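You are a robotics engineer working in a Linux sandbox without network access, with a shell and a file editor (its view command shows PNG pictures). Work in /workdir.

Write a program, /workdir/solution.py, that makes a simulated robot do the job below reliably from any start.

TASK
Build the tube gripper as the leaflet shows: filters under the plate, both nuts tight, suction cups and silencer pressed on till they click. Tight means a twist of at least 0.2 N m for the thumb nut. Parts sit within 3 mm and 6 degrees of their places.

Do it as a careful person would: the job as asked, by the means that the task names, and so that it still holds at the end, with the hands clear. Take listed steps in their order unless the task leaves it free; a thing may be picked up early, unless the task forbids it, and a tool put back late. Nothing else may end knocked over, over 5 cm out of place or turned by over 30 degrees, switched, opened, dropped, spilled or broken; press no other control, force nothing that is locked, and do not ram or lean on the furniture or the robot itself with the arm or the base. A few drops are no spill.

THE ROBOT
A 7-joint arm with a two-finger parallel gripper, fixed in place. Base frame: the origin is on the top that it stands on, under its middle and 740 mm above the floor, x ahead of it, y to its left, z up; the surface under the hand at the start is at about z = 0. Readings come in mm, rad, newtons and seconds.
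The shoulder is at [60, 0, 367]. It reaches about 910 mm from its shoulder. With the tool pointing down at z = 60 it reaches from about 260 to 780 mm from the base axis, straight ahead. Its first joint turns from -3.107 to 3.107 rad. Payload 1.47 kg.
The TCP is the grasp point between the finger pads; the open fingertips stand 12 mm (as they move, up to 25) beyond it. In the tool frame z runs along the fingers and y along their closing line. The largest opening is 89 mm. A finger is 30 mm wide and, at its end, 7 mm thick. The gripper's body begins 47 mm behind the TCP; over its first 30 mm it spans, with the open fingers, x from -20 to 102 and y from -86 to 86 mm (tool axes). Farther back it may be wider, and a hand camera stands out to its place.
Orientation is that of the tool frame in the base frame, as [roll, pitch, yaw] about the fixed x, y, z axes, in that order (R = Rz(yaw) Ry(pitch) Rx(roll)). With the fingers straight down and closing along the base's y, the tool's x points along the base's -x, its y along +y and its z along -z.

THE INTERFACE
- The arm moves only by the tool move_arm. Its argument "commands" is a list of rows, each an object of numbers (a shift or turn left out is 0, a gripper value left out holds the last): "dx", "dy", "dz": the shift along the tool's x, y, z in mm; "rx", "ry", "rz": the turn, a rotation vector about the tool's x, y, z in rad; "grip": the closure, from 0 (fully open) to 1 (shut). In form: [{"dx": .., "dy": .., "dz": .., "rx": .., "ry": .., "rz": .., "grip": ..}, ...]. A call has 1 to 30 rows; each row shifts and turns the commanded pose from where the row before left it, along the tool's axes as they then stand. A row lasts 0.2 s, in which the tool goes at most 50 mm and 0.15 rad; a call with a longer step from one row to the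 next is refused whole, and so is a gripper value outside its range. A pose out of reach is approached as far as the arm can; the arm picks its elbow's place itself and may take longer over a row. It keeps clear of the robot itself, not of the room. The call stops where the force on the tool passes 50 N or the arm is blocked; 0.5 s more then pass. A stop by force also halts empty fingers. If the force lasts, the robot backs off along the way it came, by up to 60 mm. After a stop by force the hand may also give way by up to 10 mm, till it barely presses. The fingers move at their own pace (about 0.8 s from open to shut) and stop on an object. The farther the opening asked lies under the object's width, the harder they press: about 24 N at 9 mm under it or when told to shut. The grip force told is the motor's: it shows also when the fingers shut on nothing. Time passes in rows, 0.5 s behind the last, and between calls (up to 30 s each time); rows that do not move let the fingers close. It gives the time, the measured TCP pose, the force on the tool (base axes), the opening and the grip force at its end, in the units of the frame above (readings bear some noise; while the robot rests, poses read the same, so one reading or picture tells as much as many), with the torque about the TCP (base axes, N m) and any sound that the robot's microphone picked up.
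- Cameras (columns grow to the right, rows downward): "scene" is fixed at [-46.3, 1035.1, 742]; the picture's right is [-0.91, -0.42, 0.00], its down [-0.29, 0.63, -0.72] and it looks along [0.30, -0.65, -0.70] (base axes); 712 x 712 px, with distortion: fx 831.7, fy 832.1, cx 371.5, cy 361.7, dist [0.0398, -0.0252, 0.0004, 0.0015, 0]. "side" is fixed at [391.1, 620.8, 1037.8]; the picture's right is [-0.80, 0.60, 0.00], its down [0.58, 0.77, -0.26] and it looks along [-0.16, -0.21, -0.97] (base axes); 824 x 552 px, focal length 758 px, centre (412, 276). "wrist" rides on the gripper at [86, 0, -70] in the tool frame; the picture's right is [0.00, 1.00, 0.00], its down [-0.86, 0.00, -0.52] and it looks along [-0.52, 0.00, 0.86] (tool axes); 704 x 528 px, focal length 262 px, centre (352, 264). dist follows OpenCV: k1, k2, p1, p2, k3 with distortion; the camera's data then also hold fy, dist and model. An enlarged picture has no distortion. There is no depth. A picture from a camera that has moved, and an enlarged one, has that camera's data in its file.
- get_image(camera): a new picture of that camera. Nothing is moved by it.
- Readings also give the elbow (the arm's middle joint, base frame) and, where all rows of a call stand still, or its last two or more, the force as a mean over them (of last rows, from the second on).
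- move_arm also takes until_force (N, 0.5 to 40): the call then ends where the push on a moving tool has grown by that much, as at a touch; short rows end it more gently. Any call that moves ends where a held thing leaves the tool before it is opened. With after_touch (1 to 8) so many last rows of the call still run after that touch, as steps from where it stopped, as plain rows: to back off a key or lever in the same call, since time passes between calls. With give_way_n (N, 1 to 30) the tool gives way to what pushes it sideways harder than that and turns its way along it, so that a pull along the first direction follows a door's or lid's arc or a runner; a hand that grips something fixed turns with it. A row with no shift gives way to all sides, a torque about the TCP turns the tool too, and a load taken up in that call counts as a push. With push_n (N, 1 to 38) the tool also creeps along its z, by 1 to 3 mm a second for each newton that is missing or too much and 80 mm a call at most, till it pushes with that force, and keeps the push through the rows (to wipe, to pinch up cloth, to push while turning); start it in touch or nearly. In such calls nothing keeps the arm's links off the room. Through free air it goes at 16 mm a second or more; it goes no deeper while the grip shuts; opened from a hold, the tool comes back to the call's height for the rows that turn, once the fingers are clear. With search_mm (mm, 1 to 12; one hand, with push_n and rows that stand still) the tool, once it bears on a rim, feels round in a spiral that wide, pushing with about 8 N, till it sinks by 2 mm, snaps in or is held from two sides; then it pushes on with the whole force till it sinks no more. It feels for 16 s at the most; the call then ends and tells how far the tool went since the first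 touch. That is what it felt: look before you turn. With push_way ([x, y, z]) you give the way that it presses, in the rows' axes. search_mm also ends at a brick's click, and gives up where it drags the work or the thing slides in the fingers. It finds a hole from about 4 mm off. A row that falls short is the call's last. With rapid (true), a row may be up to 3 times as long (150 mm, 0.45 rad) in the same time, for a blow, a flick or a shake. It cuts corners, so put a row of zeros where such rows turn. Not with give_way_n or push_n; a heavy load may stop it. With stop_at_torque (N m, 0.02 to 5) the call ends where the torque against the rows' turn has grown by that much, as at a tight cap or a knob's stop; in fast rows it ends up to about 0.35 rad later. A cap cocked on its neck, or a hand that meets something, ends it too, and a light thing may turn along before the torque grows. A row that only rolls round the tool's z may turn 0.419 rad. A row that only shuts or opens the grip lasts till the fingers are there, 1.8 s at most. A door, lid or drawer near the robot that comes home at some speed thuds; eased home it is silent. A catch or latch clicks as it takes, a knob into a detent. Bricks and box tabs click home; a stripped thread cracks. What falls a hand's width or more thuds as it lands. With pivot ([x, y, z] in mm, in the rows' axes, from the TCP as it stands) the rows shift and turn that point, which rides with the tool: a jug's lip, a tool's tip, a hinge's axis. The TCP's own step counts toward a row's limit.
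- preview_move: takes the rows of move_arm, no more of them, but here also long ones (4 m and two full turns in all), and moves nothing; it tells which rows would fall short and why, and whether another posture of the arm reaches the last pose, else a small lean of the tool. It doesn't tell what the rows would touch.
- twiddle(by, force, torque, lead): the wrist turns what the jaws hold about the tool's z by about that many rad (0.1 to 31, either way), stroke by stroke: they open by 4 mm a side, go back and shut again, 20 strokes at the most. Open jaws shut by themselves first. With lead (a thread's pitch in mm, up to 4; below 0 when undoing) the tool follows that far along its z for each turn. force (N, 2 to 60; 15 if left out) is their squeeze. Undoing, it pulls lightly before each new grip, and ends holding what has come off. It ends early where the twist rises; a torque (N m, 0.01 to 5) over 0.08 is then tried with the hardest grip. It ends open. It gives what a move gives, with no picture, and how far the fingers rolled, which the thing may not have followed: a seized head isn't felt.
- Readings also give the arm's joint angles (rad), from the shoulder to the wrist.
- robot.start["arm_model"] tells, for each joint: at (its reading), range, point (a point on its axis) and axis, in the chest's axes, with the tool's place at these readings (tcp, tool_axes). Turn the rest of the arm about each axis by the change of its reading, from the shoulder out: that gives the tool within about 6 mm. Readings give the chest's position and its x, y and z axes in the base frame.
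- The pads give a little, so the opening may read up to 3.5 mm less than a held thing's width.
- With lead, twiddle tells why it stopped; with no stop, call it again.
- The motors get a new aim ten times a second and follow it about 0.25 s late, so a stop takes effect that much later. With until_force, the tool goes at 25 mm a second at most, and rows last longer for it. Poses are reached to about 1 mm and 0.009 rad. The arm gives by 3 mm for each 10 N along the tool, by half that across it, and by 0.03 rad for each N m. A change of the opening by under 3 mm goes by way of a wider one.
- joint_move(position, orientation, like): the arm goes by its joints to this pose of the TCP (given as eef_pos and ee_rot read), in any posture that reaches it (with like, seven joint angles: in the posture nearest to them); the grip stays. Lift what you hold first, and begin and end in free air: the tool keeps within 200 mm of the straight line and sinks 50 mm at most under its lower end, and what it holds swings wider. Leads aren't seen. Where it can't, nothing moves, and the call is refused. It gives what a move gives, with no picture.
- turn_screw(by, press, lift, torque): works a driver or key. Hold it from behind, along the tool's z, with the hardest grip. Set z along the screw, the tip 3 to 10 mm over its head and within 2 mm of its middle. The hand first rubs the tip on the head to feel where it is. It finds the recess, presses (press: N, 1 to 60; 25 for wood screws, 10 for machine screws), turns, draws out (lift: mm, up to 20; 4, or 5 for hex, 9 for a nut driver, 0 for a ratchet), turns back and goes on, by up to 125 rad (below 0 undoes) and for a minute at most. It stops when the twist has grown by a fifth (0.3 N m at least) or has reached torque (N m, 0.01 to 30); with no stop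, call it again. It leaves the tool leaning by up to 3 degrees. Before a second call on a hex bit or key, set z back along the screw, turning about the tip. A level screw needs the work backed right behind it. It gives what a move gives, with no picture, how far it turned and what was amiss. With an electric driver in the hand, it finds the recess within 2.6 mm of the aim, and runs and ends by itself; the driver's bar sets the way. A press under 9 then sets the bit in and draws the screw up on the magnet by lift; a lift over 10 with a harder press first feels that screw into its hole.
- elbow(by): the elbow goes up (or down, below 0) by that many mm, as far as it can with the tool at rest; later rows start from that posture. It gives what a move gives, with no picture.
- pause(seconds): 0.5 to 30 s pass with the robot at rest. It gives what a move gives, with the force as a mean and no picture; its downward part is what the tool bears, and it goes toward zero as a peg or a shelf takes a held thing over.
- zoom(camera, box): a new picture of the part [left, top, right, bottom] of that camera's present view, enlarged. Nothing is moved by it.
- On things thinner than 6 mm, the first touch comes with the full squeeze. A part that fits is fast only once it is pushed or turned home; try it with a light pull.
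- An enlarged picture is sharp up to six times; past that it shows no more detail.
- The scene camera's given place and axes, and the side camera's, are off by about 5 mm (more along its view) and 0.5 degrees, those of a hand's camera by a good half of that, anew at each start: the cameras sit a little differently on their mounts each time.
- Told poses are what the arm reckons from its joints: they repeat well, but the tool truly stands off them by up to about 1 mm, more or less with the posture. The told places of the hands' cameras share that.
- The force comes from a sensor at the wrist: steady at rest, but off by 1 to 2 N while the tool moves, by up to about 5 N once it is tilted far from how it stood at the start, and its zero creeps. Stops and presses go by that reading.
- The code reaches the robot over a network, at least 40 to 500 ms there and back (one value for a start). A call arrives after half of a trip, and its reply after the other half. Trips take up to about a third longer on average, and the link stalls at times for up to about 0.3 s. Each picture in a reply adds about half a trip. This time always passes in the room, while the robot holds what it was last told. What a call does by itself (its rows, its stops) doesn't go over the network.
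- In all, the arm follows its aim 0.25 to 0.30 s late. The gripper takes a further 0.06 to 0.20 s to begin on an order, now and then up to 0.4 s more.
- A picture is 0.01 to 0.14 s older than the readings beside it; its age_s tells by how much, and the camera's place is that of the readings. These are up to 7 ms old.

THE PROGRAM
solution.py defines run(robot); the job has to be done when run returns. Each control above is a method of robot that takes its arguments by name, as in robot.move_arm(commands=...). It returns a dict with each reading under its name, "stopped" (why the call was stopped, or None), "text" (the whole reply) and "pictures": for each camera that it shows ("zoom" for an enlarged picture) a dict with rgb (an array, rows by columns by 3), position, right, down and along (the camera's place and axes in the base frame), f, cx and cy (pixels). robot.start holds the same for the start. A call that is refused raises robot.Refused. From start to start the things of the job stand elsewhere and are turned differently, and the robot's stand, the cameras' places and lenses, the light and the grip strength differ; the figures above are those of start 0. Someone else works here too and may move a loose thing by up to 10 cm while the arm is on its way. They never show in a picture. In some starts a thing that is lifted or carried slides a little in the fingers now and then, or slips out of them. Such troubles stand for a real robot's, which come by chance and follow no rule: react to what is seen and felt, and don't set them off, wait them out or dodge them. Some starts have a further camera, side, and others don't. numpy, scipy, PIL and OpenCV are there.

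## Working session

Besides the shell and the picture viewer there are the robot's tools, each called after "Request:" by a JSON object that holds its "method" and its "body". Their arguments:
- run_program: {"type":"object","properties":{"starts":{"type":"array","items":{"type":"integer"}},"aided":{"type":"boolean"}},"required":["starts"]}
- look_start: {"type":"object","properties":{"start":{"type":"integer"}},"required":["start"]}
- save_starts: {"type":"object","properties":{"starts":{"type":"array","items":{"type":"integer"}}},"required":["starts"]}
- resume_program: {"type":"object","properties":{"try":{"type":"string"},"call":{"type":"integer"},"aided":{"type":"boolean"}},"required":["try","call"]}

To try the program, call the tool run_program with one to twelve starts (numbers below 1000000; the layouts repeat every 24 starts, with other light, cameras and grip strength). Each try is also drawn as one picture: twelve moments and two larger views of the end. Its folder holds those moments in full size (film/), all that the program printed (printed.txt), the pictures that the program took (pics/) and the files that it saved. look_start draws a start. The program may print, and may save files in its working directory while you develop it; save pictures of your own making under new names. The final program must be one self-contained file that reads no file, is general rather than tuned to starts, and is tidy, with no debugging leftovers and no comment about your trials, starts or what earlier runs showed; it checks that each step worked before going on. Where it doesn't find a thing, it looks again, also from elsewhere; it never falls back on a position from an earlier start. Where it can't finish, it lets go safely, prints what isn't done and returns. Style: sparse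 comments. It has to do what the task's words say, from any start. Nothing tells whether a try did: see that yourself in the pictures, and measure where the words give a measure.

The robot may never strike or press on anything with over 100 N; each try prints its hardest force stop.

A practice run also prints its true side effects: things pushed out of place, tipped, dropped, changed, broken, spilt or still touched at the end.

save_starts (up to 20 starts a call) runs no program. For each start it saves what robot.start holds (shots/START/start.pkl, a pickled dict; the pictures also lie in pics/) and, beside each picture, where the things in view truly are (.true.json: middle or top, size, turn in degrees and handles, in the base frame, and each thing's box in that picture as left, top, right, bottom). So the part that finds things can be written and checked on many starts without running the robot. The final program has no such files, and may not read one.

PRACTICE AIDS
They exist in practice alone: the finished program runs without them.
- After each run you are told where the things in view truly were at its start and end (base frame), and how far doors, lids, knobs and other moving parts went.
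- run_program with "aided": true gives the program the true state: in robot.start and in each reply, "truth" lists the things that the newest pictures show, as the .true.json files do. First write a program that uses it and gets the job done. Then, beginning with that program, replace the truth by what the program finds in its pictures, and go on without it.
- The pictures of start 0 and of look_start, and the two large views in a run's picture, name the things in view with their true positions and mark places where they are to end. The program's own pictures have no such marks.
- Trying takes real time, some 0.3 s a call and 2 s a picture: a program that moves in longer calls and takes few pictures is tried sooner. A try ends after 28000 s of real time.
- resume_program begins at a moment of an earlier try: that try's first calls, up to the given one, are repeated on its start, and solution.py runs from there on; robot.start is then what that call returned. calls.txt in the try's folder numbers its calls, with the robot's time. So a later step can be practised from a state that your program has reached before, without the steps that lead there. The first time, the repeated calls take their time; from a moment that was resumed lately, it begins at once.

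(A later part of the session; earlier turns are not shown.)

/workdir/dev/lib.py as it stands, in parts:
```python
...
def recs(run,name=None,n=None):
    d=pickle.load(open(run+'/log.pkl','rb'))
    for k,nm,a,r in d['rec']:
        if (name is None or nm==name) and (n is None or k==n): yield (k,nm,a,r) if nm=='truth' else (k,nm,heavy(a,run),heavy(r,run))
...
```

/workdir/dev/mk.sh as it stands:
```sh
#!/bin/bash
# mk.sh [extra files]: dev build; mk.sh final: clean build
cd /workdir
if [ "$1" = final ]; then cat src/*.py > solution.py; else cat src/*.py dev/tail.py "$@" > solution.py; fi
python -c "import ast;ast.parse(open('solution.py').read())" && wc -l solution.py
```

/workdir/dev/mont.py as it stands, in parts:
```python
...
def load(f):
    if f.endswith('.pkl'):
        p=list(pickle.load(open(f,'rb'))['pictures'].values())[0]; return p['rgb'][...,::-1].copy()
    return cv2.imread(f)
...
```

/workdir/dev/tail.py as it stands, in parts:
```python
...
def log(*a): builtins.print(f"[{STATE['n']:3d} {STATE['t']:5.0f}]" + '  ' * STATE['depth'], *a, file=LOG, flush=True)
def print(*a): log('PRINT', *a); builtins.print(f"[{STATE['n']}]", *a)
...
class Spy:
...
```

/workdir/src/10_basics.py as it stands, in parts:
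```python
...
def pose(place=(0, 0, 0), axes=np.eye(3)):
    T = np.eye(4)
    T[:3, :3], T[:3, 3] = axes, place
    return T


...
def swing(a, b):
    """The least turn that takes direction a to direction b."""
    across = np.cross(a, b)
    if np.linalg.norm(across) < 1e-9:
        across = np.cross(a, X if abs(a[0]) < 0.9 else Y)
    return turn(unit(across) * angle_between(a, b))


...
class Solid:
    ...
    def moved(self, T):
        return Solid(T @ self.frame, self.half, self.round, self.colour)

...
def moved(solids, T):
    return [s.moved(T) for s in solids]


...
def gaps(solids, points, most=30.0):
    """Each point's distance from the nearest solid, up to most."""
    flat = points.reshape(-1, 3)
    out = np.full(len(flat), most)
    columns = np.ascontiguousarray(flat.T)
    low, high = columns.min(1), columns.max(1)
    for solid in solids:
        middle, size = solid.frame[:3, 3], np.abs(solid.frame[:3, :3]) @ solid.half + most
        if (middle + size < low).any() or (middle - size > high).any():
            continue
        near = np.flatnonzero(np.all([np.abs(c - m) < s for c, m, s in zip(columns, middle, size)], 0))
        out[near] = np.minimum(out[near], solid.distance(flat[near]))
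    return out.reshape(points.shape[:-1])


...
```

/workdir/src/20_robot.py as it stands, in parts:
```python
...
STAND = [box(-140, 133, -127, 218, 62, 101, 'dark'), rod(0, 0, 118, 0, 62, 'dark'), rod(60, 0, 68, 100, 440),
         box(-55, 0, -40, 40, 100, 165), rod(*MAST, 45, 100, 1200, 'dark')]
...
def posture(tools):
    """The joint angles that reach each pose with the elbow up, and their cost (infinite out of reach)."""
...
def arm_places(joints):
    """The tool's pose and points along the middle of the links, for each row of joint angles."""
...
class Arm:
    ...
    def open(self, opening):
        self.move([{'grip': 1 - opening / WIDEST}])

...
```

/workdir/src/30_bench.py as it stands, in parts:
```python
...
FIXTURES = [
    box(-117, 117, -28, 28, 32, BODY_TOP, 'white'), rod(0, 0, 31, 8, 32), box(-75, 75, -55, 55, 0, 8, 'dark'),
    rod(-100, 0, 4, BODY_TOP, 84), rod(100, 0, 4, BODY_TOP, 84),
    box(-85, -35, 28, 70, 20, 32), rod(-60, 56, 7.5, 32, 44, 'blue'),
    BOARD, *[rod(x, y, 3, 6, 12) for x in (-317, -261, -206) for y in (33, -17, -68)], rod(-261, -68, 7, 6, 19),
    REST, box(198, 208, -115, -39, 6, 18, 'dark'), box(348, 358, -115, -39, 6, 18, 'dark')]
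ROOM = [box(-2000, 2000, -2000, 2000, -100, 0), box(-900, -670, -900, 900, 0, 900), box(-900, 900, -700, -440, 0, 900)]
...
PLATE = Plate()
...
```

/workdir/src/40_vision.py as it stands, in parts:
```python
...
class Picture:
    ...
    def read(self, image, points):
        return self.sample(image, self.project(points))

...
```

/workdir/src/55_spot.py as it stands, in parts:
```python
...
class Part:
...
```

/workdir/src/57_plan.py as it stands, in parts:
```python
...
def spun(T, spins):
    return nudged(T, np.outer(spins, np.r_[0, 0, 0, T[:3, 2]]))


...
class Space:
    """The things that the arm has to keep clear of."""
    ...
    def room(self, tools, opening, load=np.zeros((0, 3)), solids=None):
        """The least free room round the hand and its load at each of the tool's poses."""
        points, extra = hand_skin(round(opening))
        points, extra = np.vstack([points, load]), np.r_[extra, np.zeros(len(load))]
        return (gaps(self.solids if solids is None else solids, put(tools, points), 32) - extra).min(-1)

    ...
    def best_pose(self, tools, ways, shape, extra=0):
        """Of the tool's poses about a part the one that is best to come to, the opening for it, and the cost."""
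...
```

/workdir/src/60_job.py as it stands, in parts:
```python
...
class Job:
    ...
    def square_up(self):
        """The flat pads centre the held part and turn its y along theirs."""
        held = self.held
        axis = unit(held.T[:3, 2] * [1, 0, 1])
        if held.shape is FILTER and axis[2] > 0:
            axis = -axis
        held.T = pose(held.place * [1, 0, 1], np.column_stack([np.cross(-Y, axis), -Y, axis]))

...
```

View /workdir/tmp/m.png

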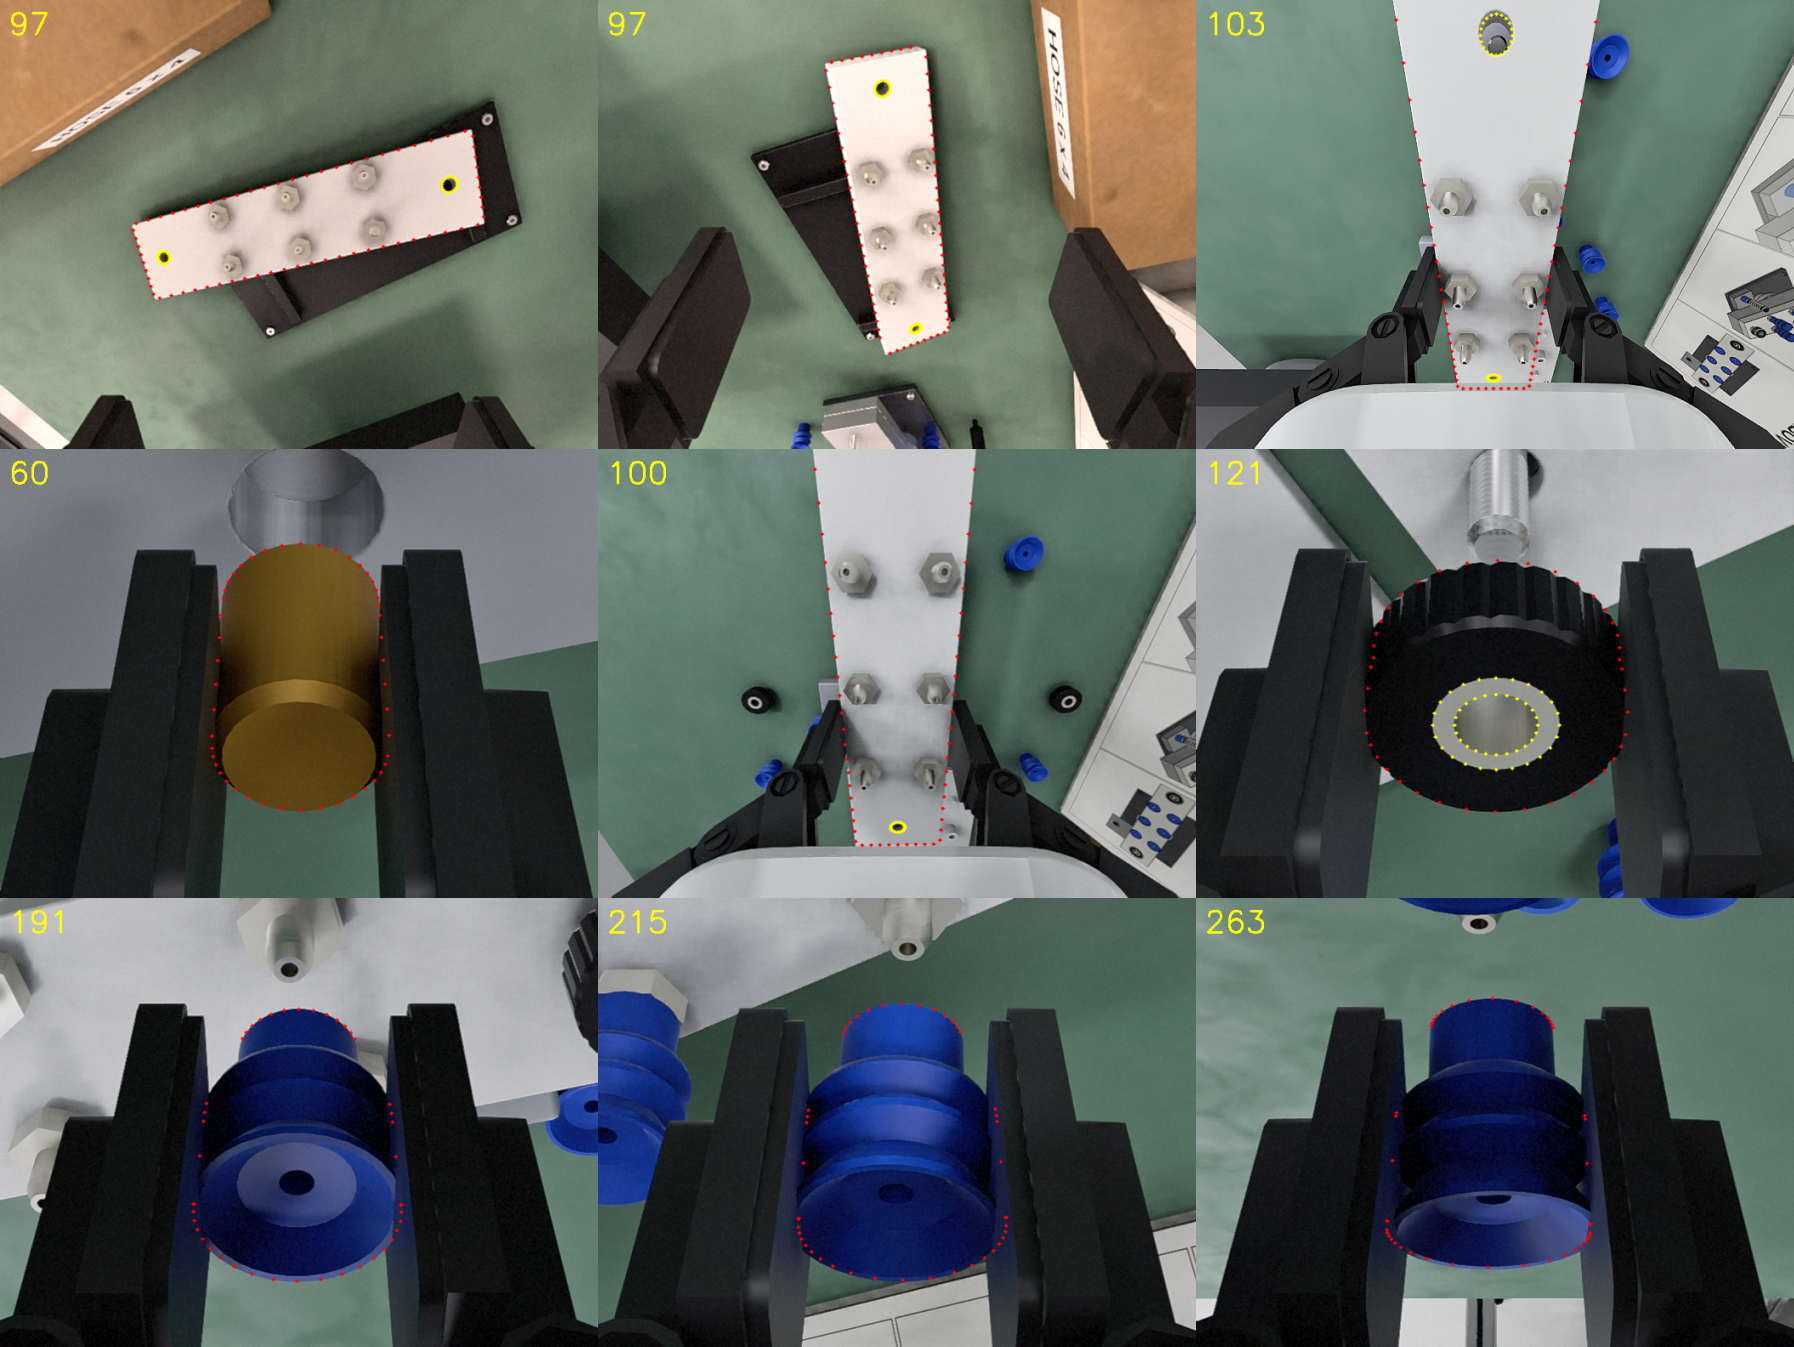

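```bash
cd /workdir && cat > tmp/x.py <<'E'
exec(open('dev/lib.py').read())
S=pickle.load(open('runs/019_start24/log.pkl','rb'))['station']
sp=Space(STAND+moved(FIXTURES+ROOM,S))
for k,nm,a,r in recs('runs/019_start24','fit_held',103): H=r
class J: held=Part(PLATE,H)
Job.square_up(J); print(J.held.T)
tools=spun(S@pose([0,0,61]),PLATE.spins)@np.linalg.inv(J.held.T)
print(tools, posture(tools))
print(sp.room(tools,56,solids=sp.walls),sp.room(tools,70,solids=sp.walls),sp.room(tools,56,solids=sp.floors), sp.best_pose(tools,Z,PLATE))
E
python tmp/x.py
cat > tmp/t.py <<'E'

def run(robot):
    job = Job(Spy(robot)); a = job.arm
    builtins.print(a.joints.round(2).tolist(), posture(a.tool)[0].round(2).tolist(), robot.start['text'])
    for j7 in (2, 0, -2):
        j = posture(a.tool)[0]; j[6] = j7; j[0] -= .1
        T = arm_places(j[None])[0][0]
        try:
            a.swing(a.joints, j, T); builtins.print('ok', a.joints.round(2).tolist())
        except Exception as e: builtins.print(j7, e)
E
dev/mk.sh tmp/t.py
```

```text
[[ 1.   -0.   -0.   -0.57]
 [ 0.   -1.    0.   -0.  ]
 [-0.   -0.   -1.   16.07]
 [ 0.    0.    0.    1.  ]]
[[[ -0.     1.     0.   304.47]
  [  1.     0.    -0.   400.74]
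  [ -0.     0.    -1.    77.07]
  [  0.     0.     0.     1.  ]]

 [[  0.    -1.    -0.   304.48]
  [ -1.    -0.     0.   399.48]
  [ -0.     0.    -1.    77.07]
  [  0.     0.     0.     1.  ]]] (array([[ 1.02,  0.48,  0.  ,  2.24, -0.  ,  0.43, -0.55],
       [ 1.02,  0.47,  0.  ,  2.25,  0.  ,  0.42,  2.58]]), array([0.  , 0.58]))
[1. 1.] [8. 8.] [22. 22.] (None, None, inf)
1485 solution.py
```

Request:
{"method": "resume_program", "body": {"try": "runs/019_start38", "call": 312}}

```text
start 38: the program crashed; ended at 825 s after 0 calls; force stops 0; side effects: gripper cup2 is still touched; picture: runs/020_start38/film.png
truly, at the start (base frame, mm): bronze filter middle [746.0, 12.0, 11.0], turned 35.0 degrees; bronze filter middle [446.0, -118.0, 11.0], turned 54.0 degrees; bronze filter middle [478.0, -69.0, 11.0], turned 107.0 degrees; cup plate middle [769.0, -279.0, 32.0], turned -19.0 degrees; thumb nut middle [386.0, -63.0, 8.0], turned 77.0 degrees; thumb nut middle [387.0, -375.0, 8.0], turned 37.0 degrees; suction cup middle [294.0, -59.0, 13.0], turned 142.0 degrees; suction cup middle [517.0, -303.0, 13.0], turned -48.0 degrees; suction cup middle [357.0, -127.0, 13.0], turned -75.0 degrees; suction cup middle [46.0, -175.0, 13.0], turned -3.0 degrees; suction cup middle [216.0, -223.0, 19.0], turned -59.0 degrees; suction cup middle [303.0, -357.0, 13.0], turned 25.0 degrees; silencer middle [324.0, -267.0, 21.0], turned -78.0 degrees; leaflet middle [422.0, -529.0, 133.0], turned 176.0 degrees; taped parcel middle [20.0, -525.0, 28.0], turned -178.0 degrees
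truly, at the end (base frame, mm): bronze filter middle [500.0, -205.0, 51.0], turned 34.0 degrees; bronze filter middle [400.0, -205.0, 51.0], turned 47.0 degrees; bronze filter middle [449.0, -205.0, 51.0], turned 79.0 degrees; cup plate middle [451.0, -205.0, 68.0], turned 0.0 degrees; thumb nut middle [350.0, -205.0, 75.0], turned 51.0 degrees; thumb nut middle [550.0, -205.0, 75.0], turned 15.0 degrees; suction cup middle [451.0, -222.0, 86.0], turned -156.0 degrees; suction cup middle [501.0, -222.0, 86.0], turned -44.0 degrees; suction cup middle [351.0, -121.0, 138.0], turned -76.0 degrees; suction cup middle [401.0, -189.0, 86.0], turned -4.0 degrees; suction cup middle [451.0, -188.0, 86.0], turned -134.0 degrees; suction cup middle [401.0, -223.0, 86.0], turned 70.0 degrees; silencer middle [324.0, -267.0, 21.0], turned -78.0 degrees; leaflet middle [422.0, -529.0, 133.0], turned 176.0 degrees
Traceback (most recent call last):
  File "solution.py", line 1478, in run
    job = Job(Spy(robot)); a = job.arm
  File "solution.py", line 1466, in _ji
    def _ji(self, robot): STATE['job'] = self; _jinit(self, robot)
                                               ~~~~~~^^^^^^^^^^^^^
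  File "solution.py", line 1104, in __init__
    self.mat = mat_colour(robot.start['pictures']['scene']['rgb'])
                          ~~~~~~~~~~~~~~~~~~~~~~~^^^^^^^^^
KeyError: 'scene'
```

```bash
cd /workdir && sed -i 's/out = np.full(len(flat), most)/out = np.full(len(flat), most, float)/' src/10_basics.py && python tmp/x.py | tail -7
cat > tmp/t.py <<'E'

def run(robot):
    a = Arm(Spy(robot))
    builtins.print(a.joints.round(2).tolist(), posture(a.tool)[0].round(2).tolist(), robot.start['text'])
    for j7 in (2, 0, -2):
        j = posture(a.tool)[0]; j[6] = j7; j[0] -= .1
        T = arm_places(j[None])[0][0]
        try:
            a.swing(a.joints, j, T); builtins.print('ok', a.joints.round(2).tolist())
        except Exception as e: builtins.print(j7, e)
E
dev/mk.sh tmp/t.py
```

```text
  [ -0.     0.    -1.    77.07]
  [  0.     0.     0.     1.  ]]] (array([[ 1.02,  0.48,  0.  ,  2.24, -0.  ,  0.43, -0.55],
       [ 1.02,  0.47,  0.  ,  2.25,  0.  ,  0.42,  2.58]]), array([0.  , 0.58]))
[1.85 1.85] [8.57 8.57] [22. 22.] (array([[ -0.  ,   1.  ,   0.  , 304.47],
       [  1.  ,   0.  ,  -0.  , 400.74],
       [ -0.  ,   0.  ,  -1.  ,  77.07],
       [  0.  ,   0.  ,   0.  ,   1.  ]]), 70, np.float64(0.281515466457376))
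1485 solution.py
```

Request:
{"method": "resume_program", "body": {"try": "runs/019_start38", "call": 312}}

```text
start 38: the program ran to its end; ended at 825 s after 3 calls; force stops 0; side effects: gripper cup2 is still touched; picture: runs/021_start38/film.png
truly, at the start (base frame, mm): bronze filter middle [746.0, 12.0, 11.0], turned 35.0 degrees; bronze filter middle [446.0, -118.0, 11.0], turned 54.0 degrees; bronze filter middle [478.0, -69.0, 11.0], turned 107.0 degrees; cup plate middle [769.0, -279.0, 32.0], turned -19.0 degrees; thumb nut middle [386.0, -63.0, 8.0], turned 77.0 degrees; thumb nut middle [387.0, -375.0, 8.0], turned 37.0 degrees; suction cup middle [294.0, -59.0, 13.0], turned 142.0 degrees; suction cup middle [517.0, -303.0, 13.0], turned -48.0 degrees; suction cup middle [357.0, -127.0, 13.0], turned -75.0 degrees; suction cup middle [46.0, -175.0, 13.0], turned -3.0 degrees; suction cup middle [216.0, -223.0, 19.0], turned -59.0 degrees; suction cup middle [303.0, -357.0, 13.0], turned 25.0 degrees; silencer middle [324.0, -267.0, 21.0], turned -78.0 degrees; leaflet middle [422.0, -529.0, 133.0], turned 176.0 degrees; taped parcel middle [20.0, -525.0, 28.0], turned -178.0 degrees
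truly, at the end (base frame, mm): cup plate middle [451.0, -205.0, 68.0], turned 0.0 degrees; thumb nut middle [350.0, -205.0, 75.0], turned 51.0 degrees; thumb nut middle [550.0, -205.0, 75.0], turned 15.0 degrees; suction cup middle [451.0, -222.0, 86.0], turned -156.0 degrees; suction cup middle [501.0, -222.0, 86.0], turned -44.0 degrees; suction cup middle [351.0, -121.0, 138.0], turned -76.0 degrees; suction cup middle [401.0, -189.0, 86.0], turned -4.0 degrees; suction cup middle [451.0, -188.0, 86.0], turned -134.0 degrees; suction cup middle [401.0, -223.0, 86.0], turned 70.0 degrees; silencer middle [324.0, -267.0, 21.0], turned -78.0 degrees; leaflet middle [422.0, -529.0, 133.0], turned 176.0 degrees
[0.88, 0.5, -1.5, 2.5, -2.26, -0.61, 2.62] [-0.39, -0.25, -0.0, 2.93, -0.22, 0.31, 0.59] time_s: 825.0
eef_pos: [349.2, -119.5, 158.6]
ee_rot: [3.142, -0.171, -0.784]
force: [-0.8, 0.6, 0.0]
ft_torque: [-0.06, -0.12, 0.0]
gripper_width: 21.7
grasp_force: 26.2
joint angles: [0.883, 0.496, -1.497, 2.501, -2.257, -0.606, 2.62]
elbow: [191.0, 76.8, 623.1]
joints allow a turn about the tool's z of: [0.698, -6.283]
chest position: [0.1, 0.2, 367.0]
chest axes: [[1.0, 0.0, 0.0], [0.0, 1.0, 0.0], [0.0, 0.0, 1.0]]
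2 it found no way there; nothing moved
0 it found no way there; nothing moved
-2 it found no way there; nothing moved
```

```bash
cd /workdir && ls && wc -l src/*.py && cat dev/mk.sh && cat dev/tail.py && cat src/10_basics.py src/20_robot.py
```

```text
dev
pics
runs
shots
solution.py
src
start0
tmp
  183 src/10_basics.py
  167 src/20_robot.py
  115 src/30_bench.py
  128 src/40_vision.py
  176 src/50_fit.py
   79 src/55_spot.py
  170 src/57_plan.py
  379 src/60_job.py
 1397 total
#!/bin/bash
# mk.sh [extra files]: dev build; mk.sh final: clean build
cd /workdir
if [ "$1" = final ]; then cat src/*.py > solution.py; else cat src/*.py dev/tail.py "$@" > solution.py; fi
python -c "import ast;ast.parse(open('solution.py').read())" && wc -l solution.py


# ==== dev logging
import pickle, time, builtins, traceback
np.set_printoptions(precision=1, suppress=True, linewidth=220)
LOG = open('log.txt', 'w'); REC = []; STATE = dict(n=0, depth=0, job=None, t=0)
def log(*a): builtins.print(f"[{STATE['n']:3d} {STATE['t']:5.0f}]" + '  ' * STATE['depth'], *a, file=LOG, flush=True)
def print(*a): log('PRINT', *a); builtins.print(f"[{STATE['n']}]", *a)
def brief(v):
    job = STATE['job']
    if isinstance(v, Part): return f'<{v.shape.name} {brief(v.T)} q{v.quality:.2f}>'
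    if isinstance(v, Seat): return f'<seat {v.shape.name} {v.place}>'
    if isinstance(v, (Round, Plate)): return v.name
    if isinstance(v, Picture): return f'pic{v.n}'
    if isinstance(v, np.ndarray) and v.shape == (4, 4): return f'{v[:3, 3]}/{np.degrees(angle_between(v[:3, 2], Z)):.1f}'
    if isinstance(v, np.ndarray): return str(v) if v.size < 8 else f'array{v.shape}'
    if isinstance(v, (list, tuple)): return '(' + ', '.join(map(brief, v)) + ')' if len(v) < 7 else f'list{len(v)}'
    if isinstance(v, (float, np.floating)): return f'{v:.2f}'
    return str(v) if isinstance(v, (int, bool, str, np.bool_, type(None))) else type(v).__name__
def light(v):
    if isinstance(v, Picture): return ('pic', {k: x for k, x in v.__dict__.items() if k not in ('rgb', 'colours', 'smooth', 'hand')}, light(v.hand))
    if isinstance(v, Solid): return ('solid', v.frame, v.half, v.round, v.colour)
    if isinstance(v, (Round, Plate)): return ('shape', v.name)
    if isinstance(v, Part): return ('part', v.shape.name, v.T.copy(), v.quality)
    if isinstance(v, (list, tuple)): return [light(x) for x in v]
    return v.copy() if isinstance(v, np.ndarray) else v
def watch(owner, name, enter=False, keep=False):
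    f = owner[name] if isinstance(owner, dict) else getattr(owner, name)
    skip = not isinstance(owner, dict)
    def g(*a, **k):
        t = time.process_time(); args = brief(list(a[skip:])[:6]); saved = light(a[skip:]) if keep else None
        if enter: log('>', name, args)
        STATE['depth'] += 1
        try: r = f(*a, **k)
        except Exception as e:
            STATE['depth'] -= 1; log('!', name, '' if enter else args, repr(e)); raise
        STATE['depth'] -= 1; t = time.process_time() - t
        if not enter or r is not None: log('<' if enter else '=', name, '' if enter else args, '->', brief(r), f'cpu {t:.1f}' if t > 1.5 else '')
        if keep: REC.append((STATE['n'], name, saved, light(r)))
        if name == 'update': log('loose', ' '.join(brief(p) for p in a[0].loose))
        return r
    owner.__setitem__(name, g) if isinstance(owner, dict) else setattr(owner, name, g)
for n in ('fit', 'fit_held', 'shows', 'calibrate'): watch(globals(), n, keep=True)
for n in ('grasp',): watch(Space, n)
watch(Bench, 'update')
for n in ('get_bearings', 'survey', 'look_round', 'inspect', 'pick', 'put_down', 'insert', 'tighten', 'recover', 'fill', 'drag', 'inspect_all'):
    if hasattr(Job, n): watch(Job, n, True)
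_init = Picture.__init__
def _pinit(self, data, *a): _init(self, data, *a); self.n = data.get('n', 0)
Picture.__init__ = _pinit
class Spy:
    def __init__(self, robot): self.r, self.start, self.Refused = robot, robot.start, robot.Refused
    def __getattr__(self, name):
        def call(**k):
            try: r = getattr(self.r, name)(**k)
            except self.Refused as e: log('REFUSED', name, e); raise
            STATE['n'] += 1; STATE['t'] = r.get('time_s', STATE['t'])
            for p in (r.get('pictures') or {}).values(): p['n'] = STATE['n']
            if r.get('truth'): REC.append((STATE['n'], 'truth', r['truth'], None))
            opts = {a: b for a, b in k.items() if a not in ('commands', 'position', 'orientation', 'like', 'box', 'camera')}
            if 'eef_pos' in r and (opts or r['stopped'] or r.get('heard') or 'grip' in str(k.get('commands')) and len(k['commands']) == 1):
                log(name, opts, 'p', r['eef_pos'], 'F', r['force'], 'w', r['gripper_width'], r.get('heard') or '', (r['stopped'] or '')[:150], r['text'][-300:].replace('\n', '|') if 'search_mm' in k else '', r.get('fingers rolled', ''))
            if name == 'joint_move':
                off = np.array(r['joint angles']) - k['like']
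                if np.abs(off).max() > .15: log('POSTURE off', np.round(off * 100))
            return r
        return call
_run, _jinit = run, Job.__init__
def _ji(self, robot): STATE['job'] = self; _jinit(self, robot)
Job.__init__ = _ji
def run(robot):
    t0 = time.time()
    try: _run(Spy(robot))
    except Exception: log(traceback.format_exc()); builtins.print(traceback.format_exc()[-600:])
    job = STATE['job']
    log('END done', len(job.bench.done), 'real', round(time.time() - t0), 'cpu', round(time.process_time()), 'station', brief(job.bench.station))
    builtins.print('done', len(job.bench.done), 'sim', STATE['t'])
    pickle.dump(dict(rec=REC, station=job.bench.station, mount=job.mount), open('log.pkl', 'wb'))
"""Builds the tube gripper: filters, cup plate, thumb nuts, suction cups, silencer. Lengths in mm."""
from copy import copy
from dataclasses import dataclass
from functools import cached_property, lru_cache

import cv2
import numpy as np
from scipy.optimize import least_squares
from scipy.spatial.transform import Rotation

X, Y, Z = np.eye(3)


class Trouble(Exception):
    """A step did not work out."""


# ---------------------------------------------------------------- poses and solids

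def pose(place=(0, 0, 0), axes=np.eye(3)):
    T = np.eye(4)
    T[:3, :3], T[:3, 3] = axes, place
    return T


def turn(vector):
    return Rotation.from_rotvec(vector).as_matrix()


def turn_of(axes):
    return Rotation.from_matrix(axes).as_rotvec()


def put(T, points):
    """Points moved by a pose, or by each of a stack of poses."""
    points = np.asarray(points, float)
    shift = T[..., None, :3, 3] if points.ndim > 1 else T[..., :3, 3]
    return points @ np.swapaxes(T[..., :3, :3], -1, -2) + shift


def shifted(T, by):
    return pose(T[:3, 3] + by, T[:3, :3])


def nudged(T, steps):
    """Pose T shifted and turned about its origin by each step [x, y, z, rx, ry, rz]."""
    out = np.zeros(steps.shape[:-1] + (4, 4))
    out[..., :3, :3] = turn(steps[..., 3:]) @ T[:3, :3]
    out[..., :3, 3] = T[:3, 3] + steps[..., :3]
    out[..., 3, 3] = 1
    return out


def unit(v):
    return v / (np.linalg.norm(v, axis=-1, keepdims=True) + 1e-12)


def dot(a, b):
    return (a * b).sum(-1)


def angle_between(a, b):
    return np.arccos(np.clip(dot(unit(a), unit(b)), -1, 1))


def swing(a, b):
    """The least turn that takes direction a to direction b."""
    across = np.cross(a, b)
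    if np.linalg.norm(across) < 1e-9:
        across = np.cross(a, X if abs(a[0]) < 0.9 else Y)
    return turn(unit(across) * angle_between(a, b))


def grid(*axes):
    return np.stack(np.meshgrid(*axes, indexing='ij'), -1).reshape(-1, len(axes)).astype(float)


def span(a, b, step):
    return np.linspace(a, b, int(np.ceil(abs(b - a) / step)) + 1)


def ring(radius, z, count, x=0, y=0):
    a = np.arange(count) * 2 * np.pi / count
    return np.column_stack([x + radius * np.cos(a), y + radius * np.sin(a), np.full(count, z)])


def patch(x0, x1, y0, y1, z, step=6):
    return grid(span(x0, x1, step), span(y0, y1, step), [z])


def circle(radius, z, count, x=0, y=0, facing=1):
    """An edge on a level face, as its points, their normals within the face, and the way the face looks."""
    return ring(radius, z, count, x, y), ring(1, 0, count), facing * Z


def line(a, b, count):
    return np.linspace(a, b, count), np.tile(unit(np.cross(Z, np.subtract(b, a))), (count, 1)), Z


@dataclass
class Solid:
    """A box, or with round set a cylinder along its z."""
    frame: np.ndarray
    half: np.ndarray
    round: bool = False
    colour: str = ''

    def moved(self, T):
        return Solid(T @ self.frame, self.half, self.round, self.colour)

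    def local(self, points):
        return (points - self.frame[:3, 3]) @ self.frame[:3, :3]

    def distance(self, points):
        q = np.abs(self.local(points))
        if self.round:
            sides = [np.hypot(q[..., 0], q[..., 1]) - self.half[0], q[..., 2] - self.half[2]]
        else:
            sides = [q[..., k] - self.half[k] for k in range(3)]
        return np.sqrt(sum(np.maximum(s, 0) ** 2 for s in sides)) + np.minimum(np.maximum.reduce(sides), 0)

    def crossed(self, eye, points):
        """Whether the lines from the eye to the points pass through the bounding box."""
        a = self.local(eye)
        way = self.local(points) - a + 1e-9
        near, far = (-np.sign(way) * self.half - a) / way, (np.sign(way) * self.half - a) / way
        return np.maximum(near.max(-1), 0) < np.minimum(far.min(-1), 1)

    def skin(self, step):
        if self.round:
            return put(self.frame, np.vstack([ring(self.half[0], z, 16) for z in span(-self.half[2], self.half[2], step)]))
        points = grid(*[span(-h, h, step) for h in self.half])
        return put(self.frame, points[(np.abs(points) > self.half - 1e-6).any(1)])


def box(x0, x1, y0, y1, z0, z1, colour=''):
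    low, high = np.array([x0, y0, z0], float), np.array([x1, y1, z1], float)
    return Solid(pose((low + high) / 2), np.abs(high - low) / 2, False, colour)


def rod(x, y, radius, z0, z1, colour=''):
    return Solid(pose([x, y, (z0 + z1) / 2]), np.array([radius, radius, (z1 - z0) / 2]), True, colour)


def moved(solids, T):
    return [s.moved(T) for s in solids]


def hidden(solids, eye, points):
    out = np.zeros(points.shape[:-1], bool)
    for solid in solids:
        out |= solid.crossed(eye, points)
    return out


def gaps(solids, points, most=30.0):
    """Each point's distance from the nearest solid, up to most."""
    flat = points.reshape(-1, 3)
    out = np.full(len(flat), most, float)
    columns = np.ascontiguousarray(flat.T)
    low, high = columns.min(1), columns.max(1)
    for solid in solids:
        middle, size = solid.frame[:3, 3], np.abs(solid.frame[:3, :3]) @ solid.half + most
        if (middle + size < low).any() or (middle - size > high).any():
            continue
        near = np.flatnonzero(np.all([np.abs(c - m) < s for c, m, s in zip(columns, middle, size)], 0))
        out[near] = np.minimum(out[near], solid.distance(flat[near]))
    return out.reshape(points.shape[:-1])


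def cheapest(prior, penalty, batch=40):
    """The index and cost of the least prior + penalty; penalties are worked out only where needed."""
    order = np.argsort(prior)[:np.isfinite(prior).sum()]
    best, least = None, np.inf
    for chunk in np.split(order, range(batch, len(order), batch)):
        if not len(chunk) or prior[chunk[0]] >= least:
            break
        cost = prior[chunk] + penalty(chunk)
        if cost.min() < least:
            best, least = chunk[cost.argmin()], cost.min()
    return best, least


# ---------------------------------------------------------------- the robot

SHOULDER = np.array([60.0, 0, 367])
UPPER_ARM, UPPER_ARM_BEND, FOREARM, FOREARM_BEND = 297.7, 0.1773, 351.2, 0.2225
CAMERA = pose([86, 0, -70], np.array([[0, 1, 0], [-0.8575, 0, -0.5145], [-0.5145, 0, 0.8575]]).T)
WIDEST = 88.8
STAND_OFF = 45
MAST = np.array([-103.0, 184])
STAND = [box(-140, 133, -127, 218, 62, 101, 'dark'), rod(0, 0, 118, 0, 62, 'dark'), rod(60, 0, 68, 100, 440),
         box(-55, 0, -40, 40, 100, 165), rod(*MAST, 45, 100, 1200, 'dark')]
DOWN = np.diag([1.0, -1, -1])


def tip_depth(opening):
    """How far the fingertips stand beyond the TCP."""
    return np.sqrt(57 ** 2 - ((opening - 17) / 2) ** 2) - 32.4


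def finger_solids(opening):
    h, t = opening / 2, tip_depth(opening)
    return [box(x0, x1, side * y0, side * y1, z0, z1, 'dark') for side in (-1, 1) for x0, x1, y0, y1, z0, z1 in (
        (-16, 16, h, h + 7.5, t - 40, t), (-8.5, 8.5, h + 7.5, h + 14.5, t - 40, t - 6.5))]


def body_solids(opening):
    h, t = opening / 2, tip_depth(opening)
    links = [box(x0, x1, side * y0, side * y1, z0, z1, 'dark') for side in (-1, 1) for x0, x1, y0, y1, z0, z1 in (
        (-14.5, 14.5, h + 2, h + 17.5, t - 53, t - 40), (-9, 9, h + 2, h + 50, t - 85, t - 53))]
    return links + [box(-21, 29, -52, 52, -80, -48), box(-37, 37, -52, 52, -155, -80),
                    box(-56, -33, -25, 25, -120, -82), box(-48, 48, -48, 48, -290, -155)]


@lru_cache(None)
def hand_skin(opening):
    """Points on the hand, and the extra room that each one wants."""
    camera = [box(74, 109, -13, 13, -100, -66), box(36, 74, -6, 6, -130, -95)]
    fine = np.vstack([s.skin(5) for s in finger_solids(opening)])
    fine = fine[(fine[:, 2] > tip_depth(opening) - 12) | (np.arange(len(fine)) % 3 == 0)]
    coarse = np.vstack([s.skin(14 if s.frame[2, 3] > -90 else 30) for s in body_solids(opening) + camera])
    return np.vstack([fine, coarse]), np.r_[np.zeros(len(fine)), np.clip(-coarse[:, 2] / 12, 2, 10)]


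def bearing(place):
    return np.arctan2(place[..., 1], place[..., 0] - SHOULDER[0])


def turned(a, b, about):
    return np.arctan2(dot(np.cross(a, b), about), dot(a, b))


def posture(tools):
    """The joint angles that reach each pose with the elbow up, and their cost (infinite out of reach)."""
    along = tools[..., :3, 2]
    flange = tools[..., :3, 3] - 247 * along - SHOULDER
    offset = unit(np.cross(along, np.cross(Z, flange)))
    for _ in range(8):
        wrist = flange - 76 * offset
        stretch = np.linalg.norm(wrist, axis=-1, keepdims=True)
        side = unit(np.cross(Z, wrist))
        rise = np.arccos(np.clip((UPPER_ARM ** 2 + stretch ** 2 - FOREARM ** 2) / (2 * UPPER_ARM * stretch), -1, 1))
        elbow = UPPER_ARM * (np.cos(rise) * unit(wrist) + np.sin(rise) * np.cross(unit(wrist), side))
        forearm = unit(wrist - elbow)
        forearm = np.cos(FOREARM_BEND) * forearm + np.sin(FOREARM_BEND) * np.cross(side, forearm)
        hinge = unit(np.cross(forearm, along))
        hinge *= np.where(dot(hinge, side) < 0, -1, 1)[..., None]
        offset = unit(offset + np.cross(along, hinge))
    lift = turned(Z, elbow, side) - UPPER_ARM_BEND
    joints = np.stack([np.arctan2(wrist[..., 1], wrist[..., 0]), lift, 0 * lift,
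                       (turned(Z, forearm, side) - lift) % (2 * np.pi), turned(side, hinge, forearm),
                       turned(forearm, along, hinge), turned(offset, tools[..., :3, 0], along)], -1)
    fold, twist, bend, roll = np.abs(np.moveaxis(joints, -1, 0)[3:])
    stretch = stretch[..., 0]
    cost = (np.maximum(roll - 2, 0) + 2 * np.maximum(twist - 0.6, 0) + 2 * np.maximum(0.25 - bend, 0)
            + np.maximum(stretch - 620, 0) / 15 + 5 * np.maximum(fold - 2.85, 0))
    able = (roll < 2.85) & (twist < 1.3) & (stretch < 644) & (fold < 3.05) & (np.hypot(wrist[..., 0], wrist[..., 1]) > 110)
    return joints, np.where(able, cost, np.inf)


def arm_places(joints):
    """The tool's pose and points along the middle of the links, for each row of joint angles."""
    axes = [turn(np.outer(angles, axis)) for angles, axis in zip(joints.T, (Z, Y, Z, Y, Z, Y, Z))]
    upper = axes[0] @ axes[1] @ axes[2]
    elbow = SHOULDER + upper @ [52.5, 0, 293]
    wrist = elbow + upper @ axes[3] @ [-77.5, 0, 342.5]
    hand = upper @ axes[3] @ axes[4] @ axes[5]
    tools = np.tile(np.eye(4), (len(joints), 1, 1))
    tools[:, :3, :3], tools[:, :3, 3] = hand @ axes[6] @ turn(np.pi * Z), wrist + hand @ [-76, 0, 247]
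    links = [(SHOULDER + elbow) / 2] + [elbow + k * (wrist - elbow) for k in np.linspace(0, 1, 6)]
    return tools, np.stack(links, 1)


def facing_down(places, spins, leans):
    """Tool poses whose x is spun from the outward direction, and that lean outward."""
    out = turn(np.outer(bearing(places) + 0 * spins, Z))
    tools = np.tile(np.eye(4), (len(spins), 1, 1))
    tools[:, :3, :3], tools[:, :3, 3] = out @ turn(np.outer(-leans, Y)) @ turn(np.outer(spins, Z)) @ DOWN, places
    return tools


class Arm:
    def __init__(self, robot):
        self.robot = robot
        self.note(robot.start)

    def note(self, reply):
        self.tool = pose(reply['eef_pos'], Rotation.from_euler('xyz', reply['ee_rot']).as_matrix())
        self.opening, self.joints = reply['gripper_width'], np.array(reply['joint angles'])
        self.reply = reply
        return reply

    def check(self):
        if self.reply['stopped']:
            raise Trouble('the arm was stopped: ' + self.reply['stopped'])

    def rows(self, way, step):
        rows, last = [], self.tool
        for tool in way:
            shift, spin = tool[:3, 3] - last[:3, 3], turn_of(last[:3, :3].T @ tool[:3, :3])
            count = int(np.ceil(max(np.linalg.norm(shift) / step, np.linalg.norm(spin) / 0.145, 1)))
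            for k in range(count):
                axes = last[:3, :3] @ turn(spin * k / count)
                rows.append(dict(zip(('dx', 'dy', 'dz', 'rx', 'ry', 'rz'), (np.r_[shift @ axes, spin] / count).tolist())))
            last = tool
        return rows

    def move(self, rows, **options):
        return self.note(self.robot.move_arm(commands=rows, **options))

    def follow(self, way, step=48, opening=None):
        """Goes through the poses, comes to rest, and then sets the fingers."""
        rows = self.rows(way, step) + [{} if opening is None else {'grip': 1 - opening / WIDEST}]
        for k in range(0, len(rows), 30):
            self.move(rows[k:k + 30])
            self.check()

    def settle(self, tool):
        for _ in range(3):
            off = np.linalg.norm(tool[:3, 3] - self.tool[:3, 3])
            if off < 0.5 and np.linalg.norm(turn_of(tool[:3, :3].T @ self.tool[:3, :3])) < 0.005:
                return
            self.follow([tool], 20)
        if np.linalg.norm(tool[:3, 3] - self.tool[:3, 3]) > 3:
            raise Trouble('a pose is out of reach')

    def feel(self, tool, force, step=5):
        """Goes toward the pose till it touches; whether it did."""
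        distance = np.linalg.norm(tool[:3, 3] - self.tool[:3, 3])
        return bool(self.move(self.rows([tool], max(step, distance / 28))[:30], until_force=force)['stopped'])

    def open(self, opening):
        self.move([{'grip': 1 - opening / WIDEST}])

    def swing(self, joints, goal, tool):
        """Goes straight by the joints, in pieces short enough to bulge and sink little."""
        for count in range(1, 7):
            angles = np.linspace(joints, goal, 2 * count + 1)
            tools = arm_places(angles)[0]
            a, middle, b = tools[:-1:2, :3, 3], tools[1::2, :3, 3], tools[2::2, :3, 3]
            if np.linalg.norm(middle - (a + b) / 2, axis=1).max() < 140 and (middle - (a + b) / 2)[:, 2].min() > -30:
                break
        tools[-1] = tools[-1] if tool is None else tool
        for tool, like in zip(tools[2::2], angles[2::2]):
            orientation = Rotation.from_matrix(tool[:3, :3]).as_euler('xyz')
            self.note(self.robot.joint_move(position=tool[:3, 3].tolist(), orientation=orientation.tolist(), like=like.tolist()))
            self.check()
```

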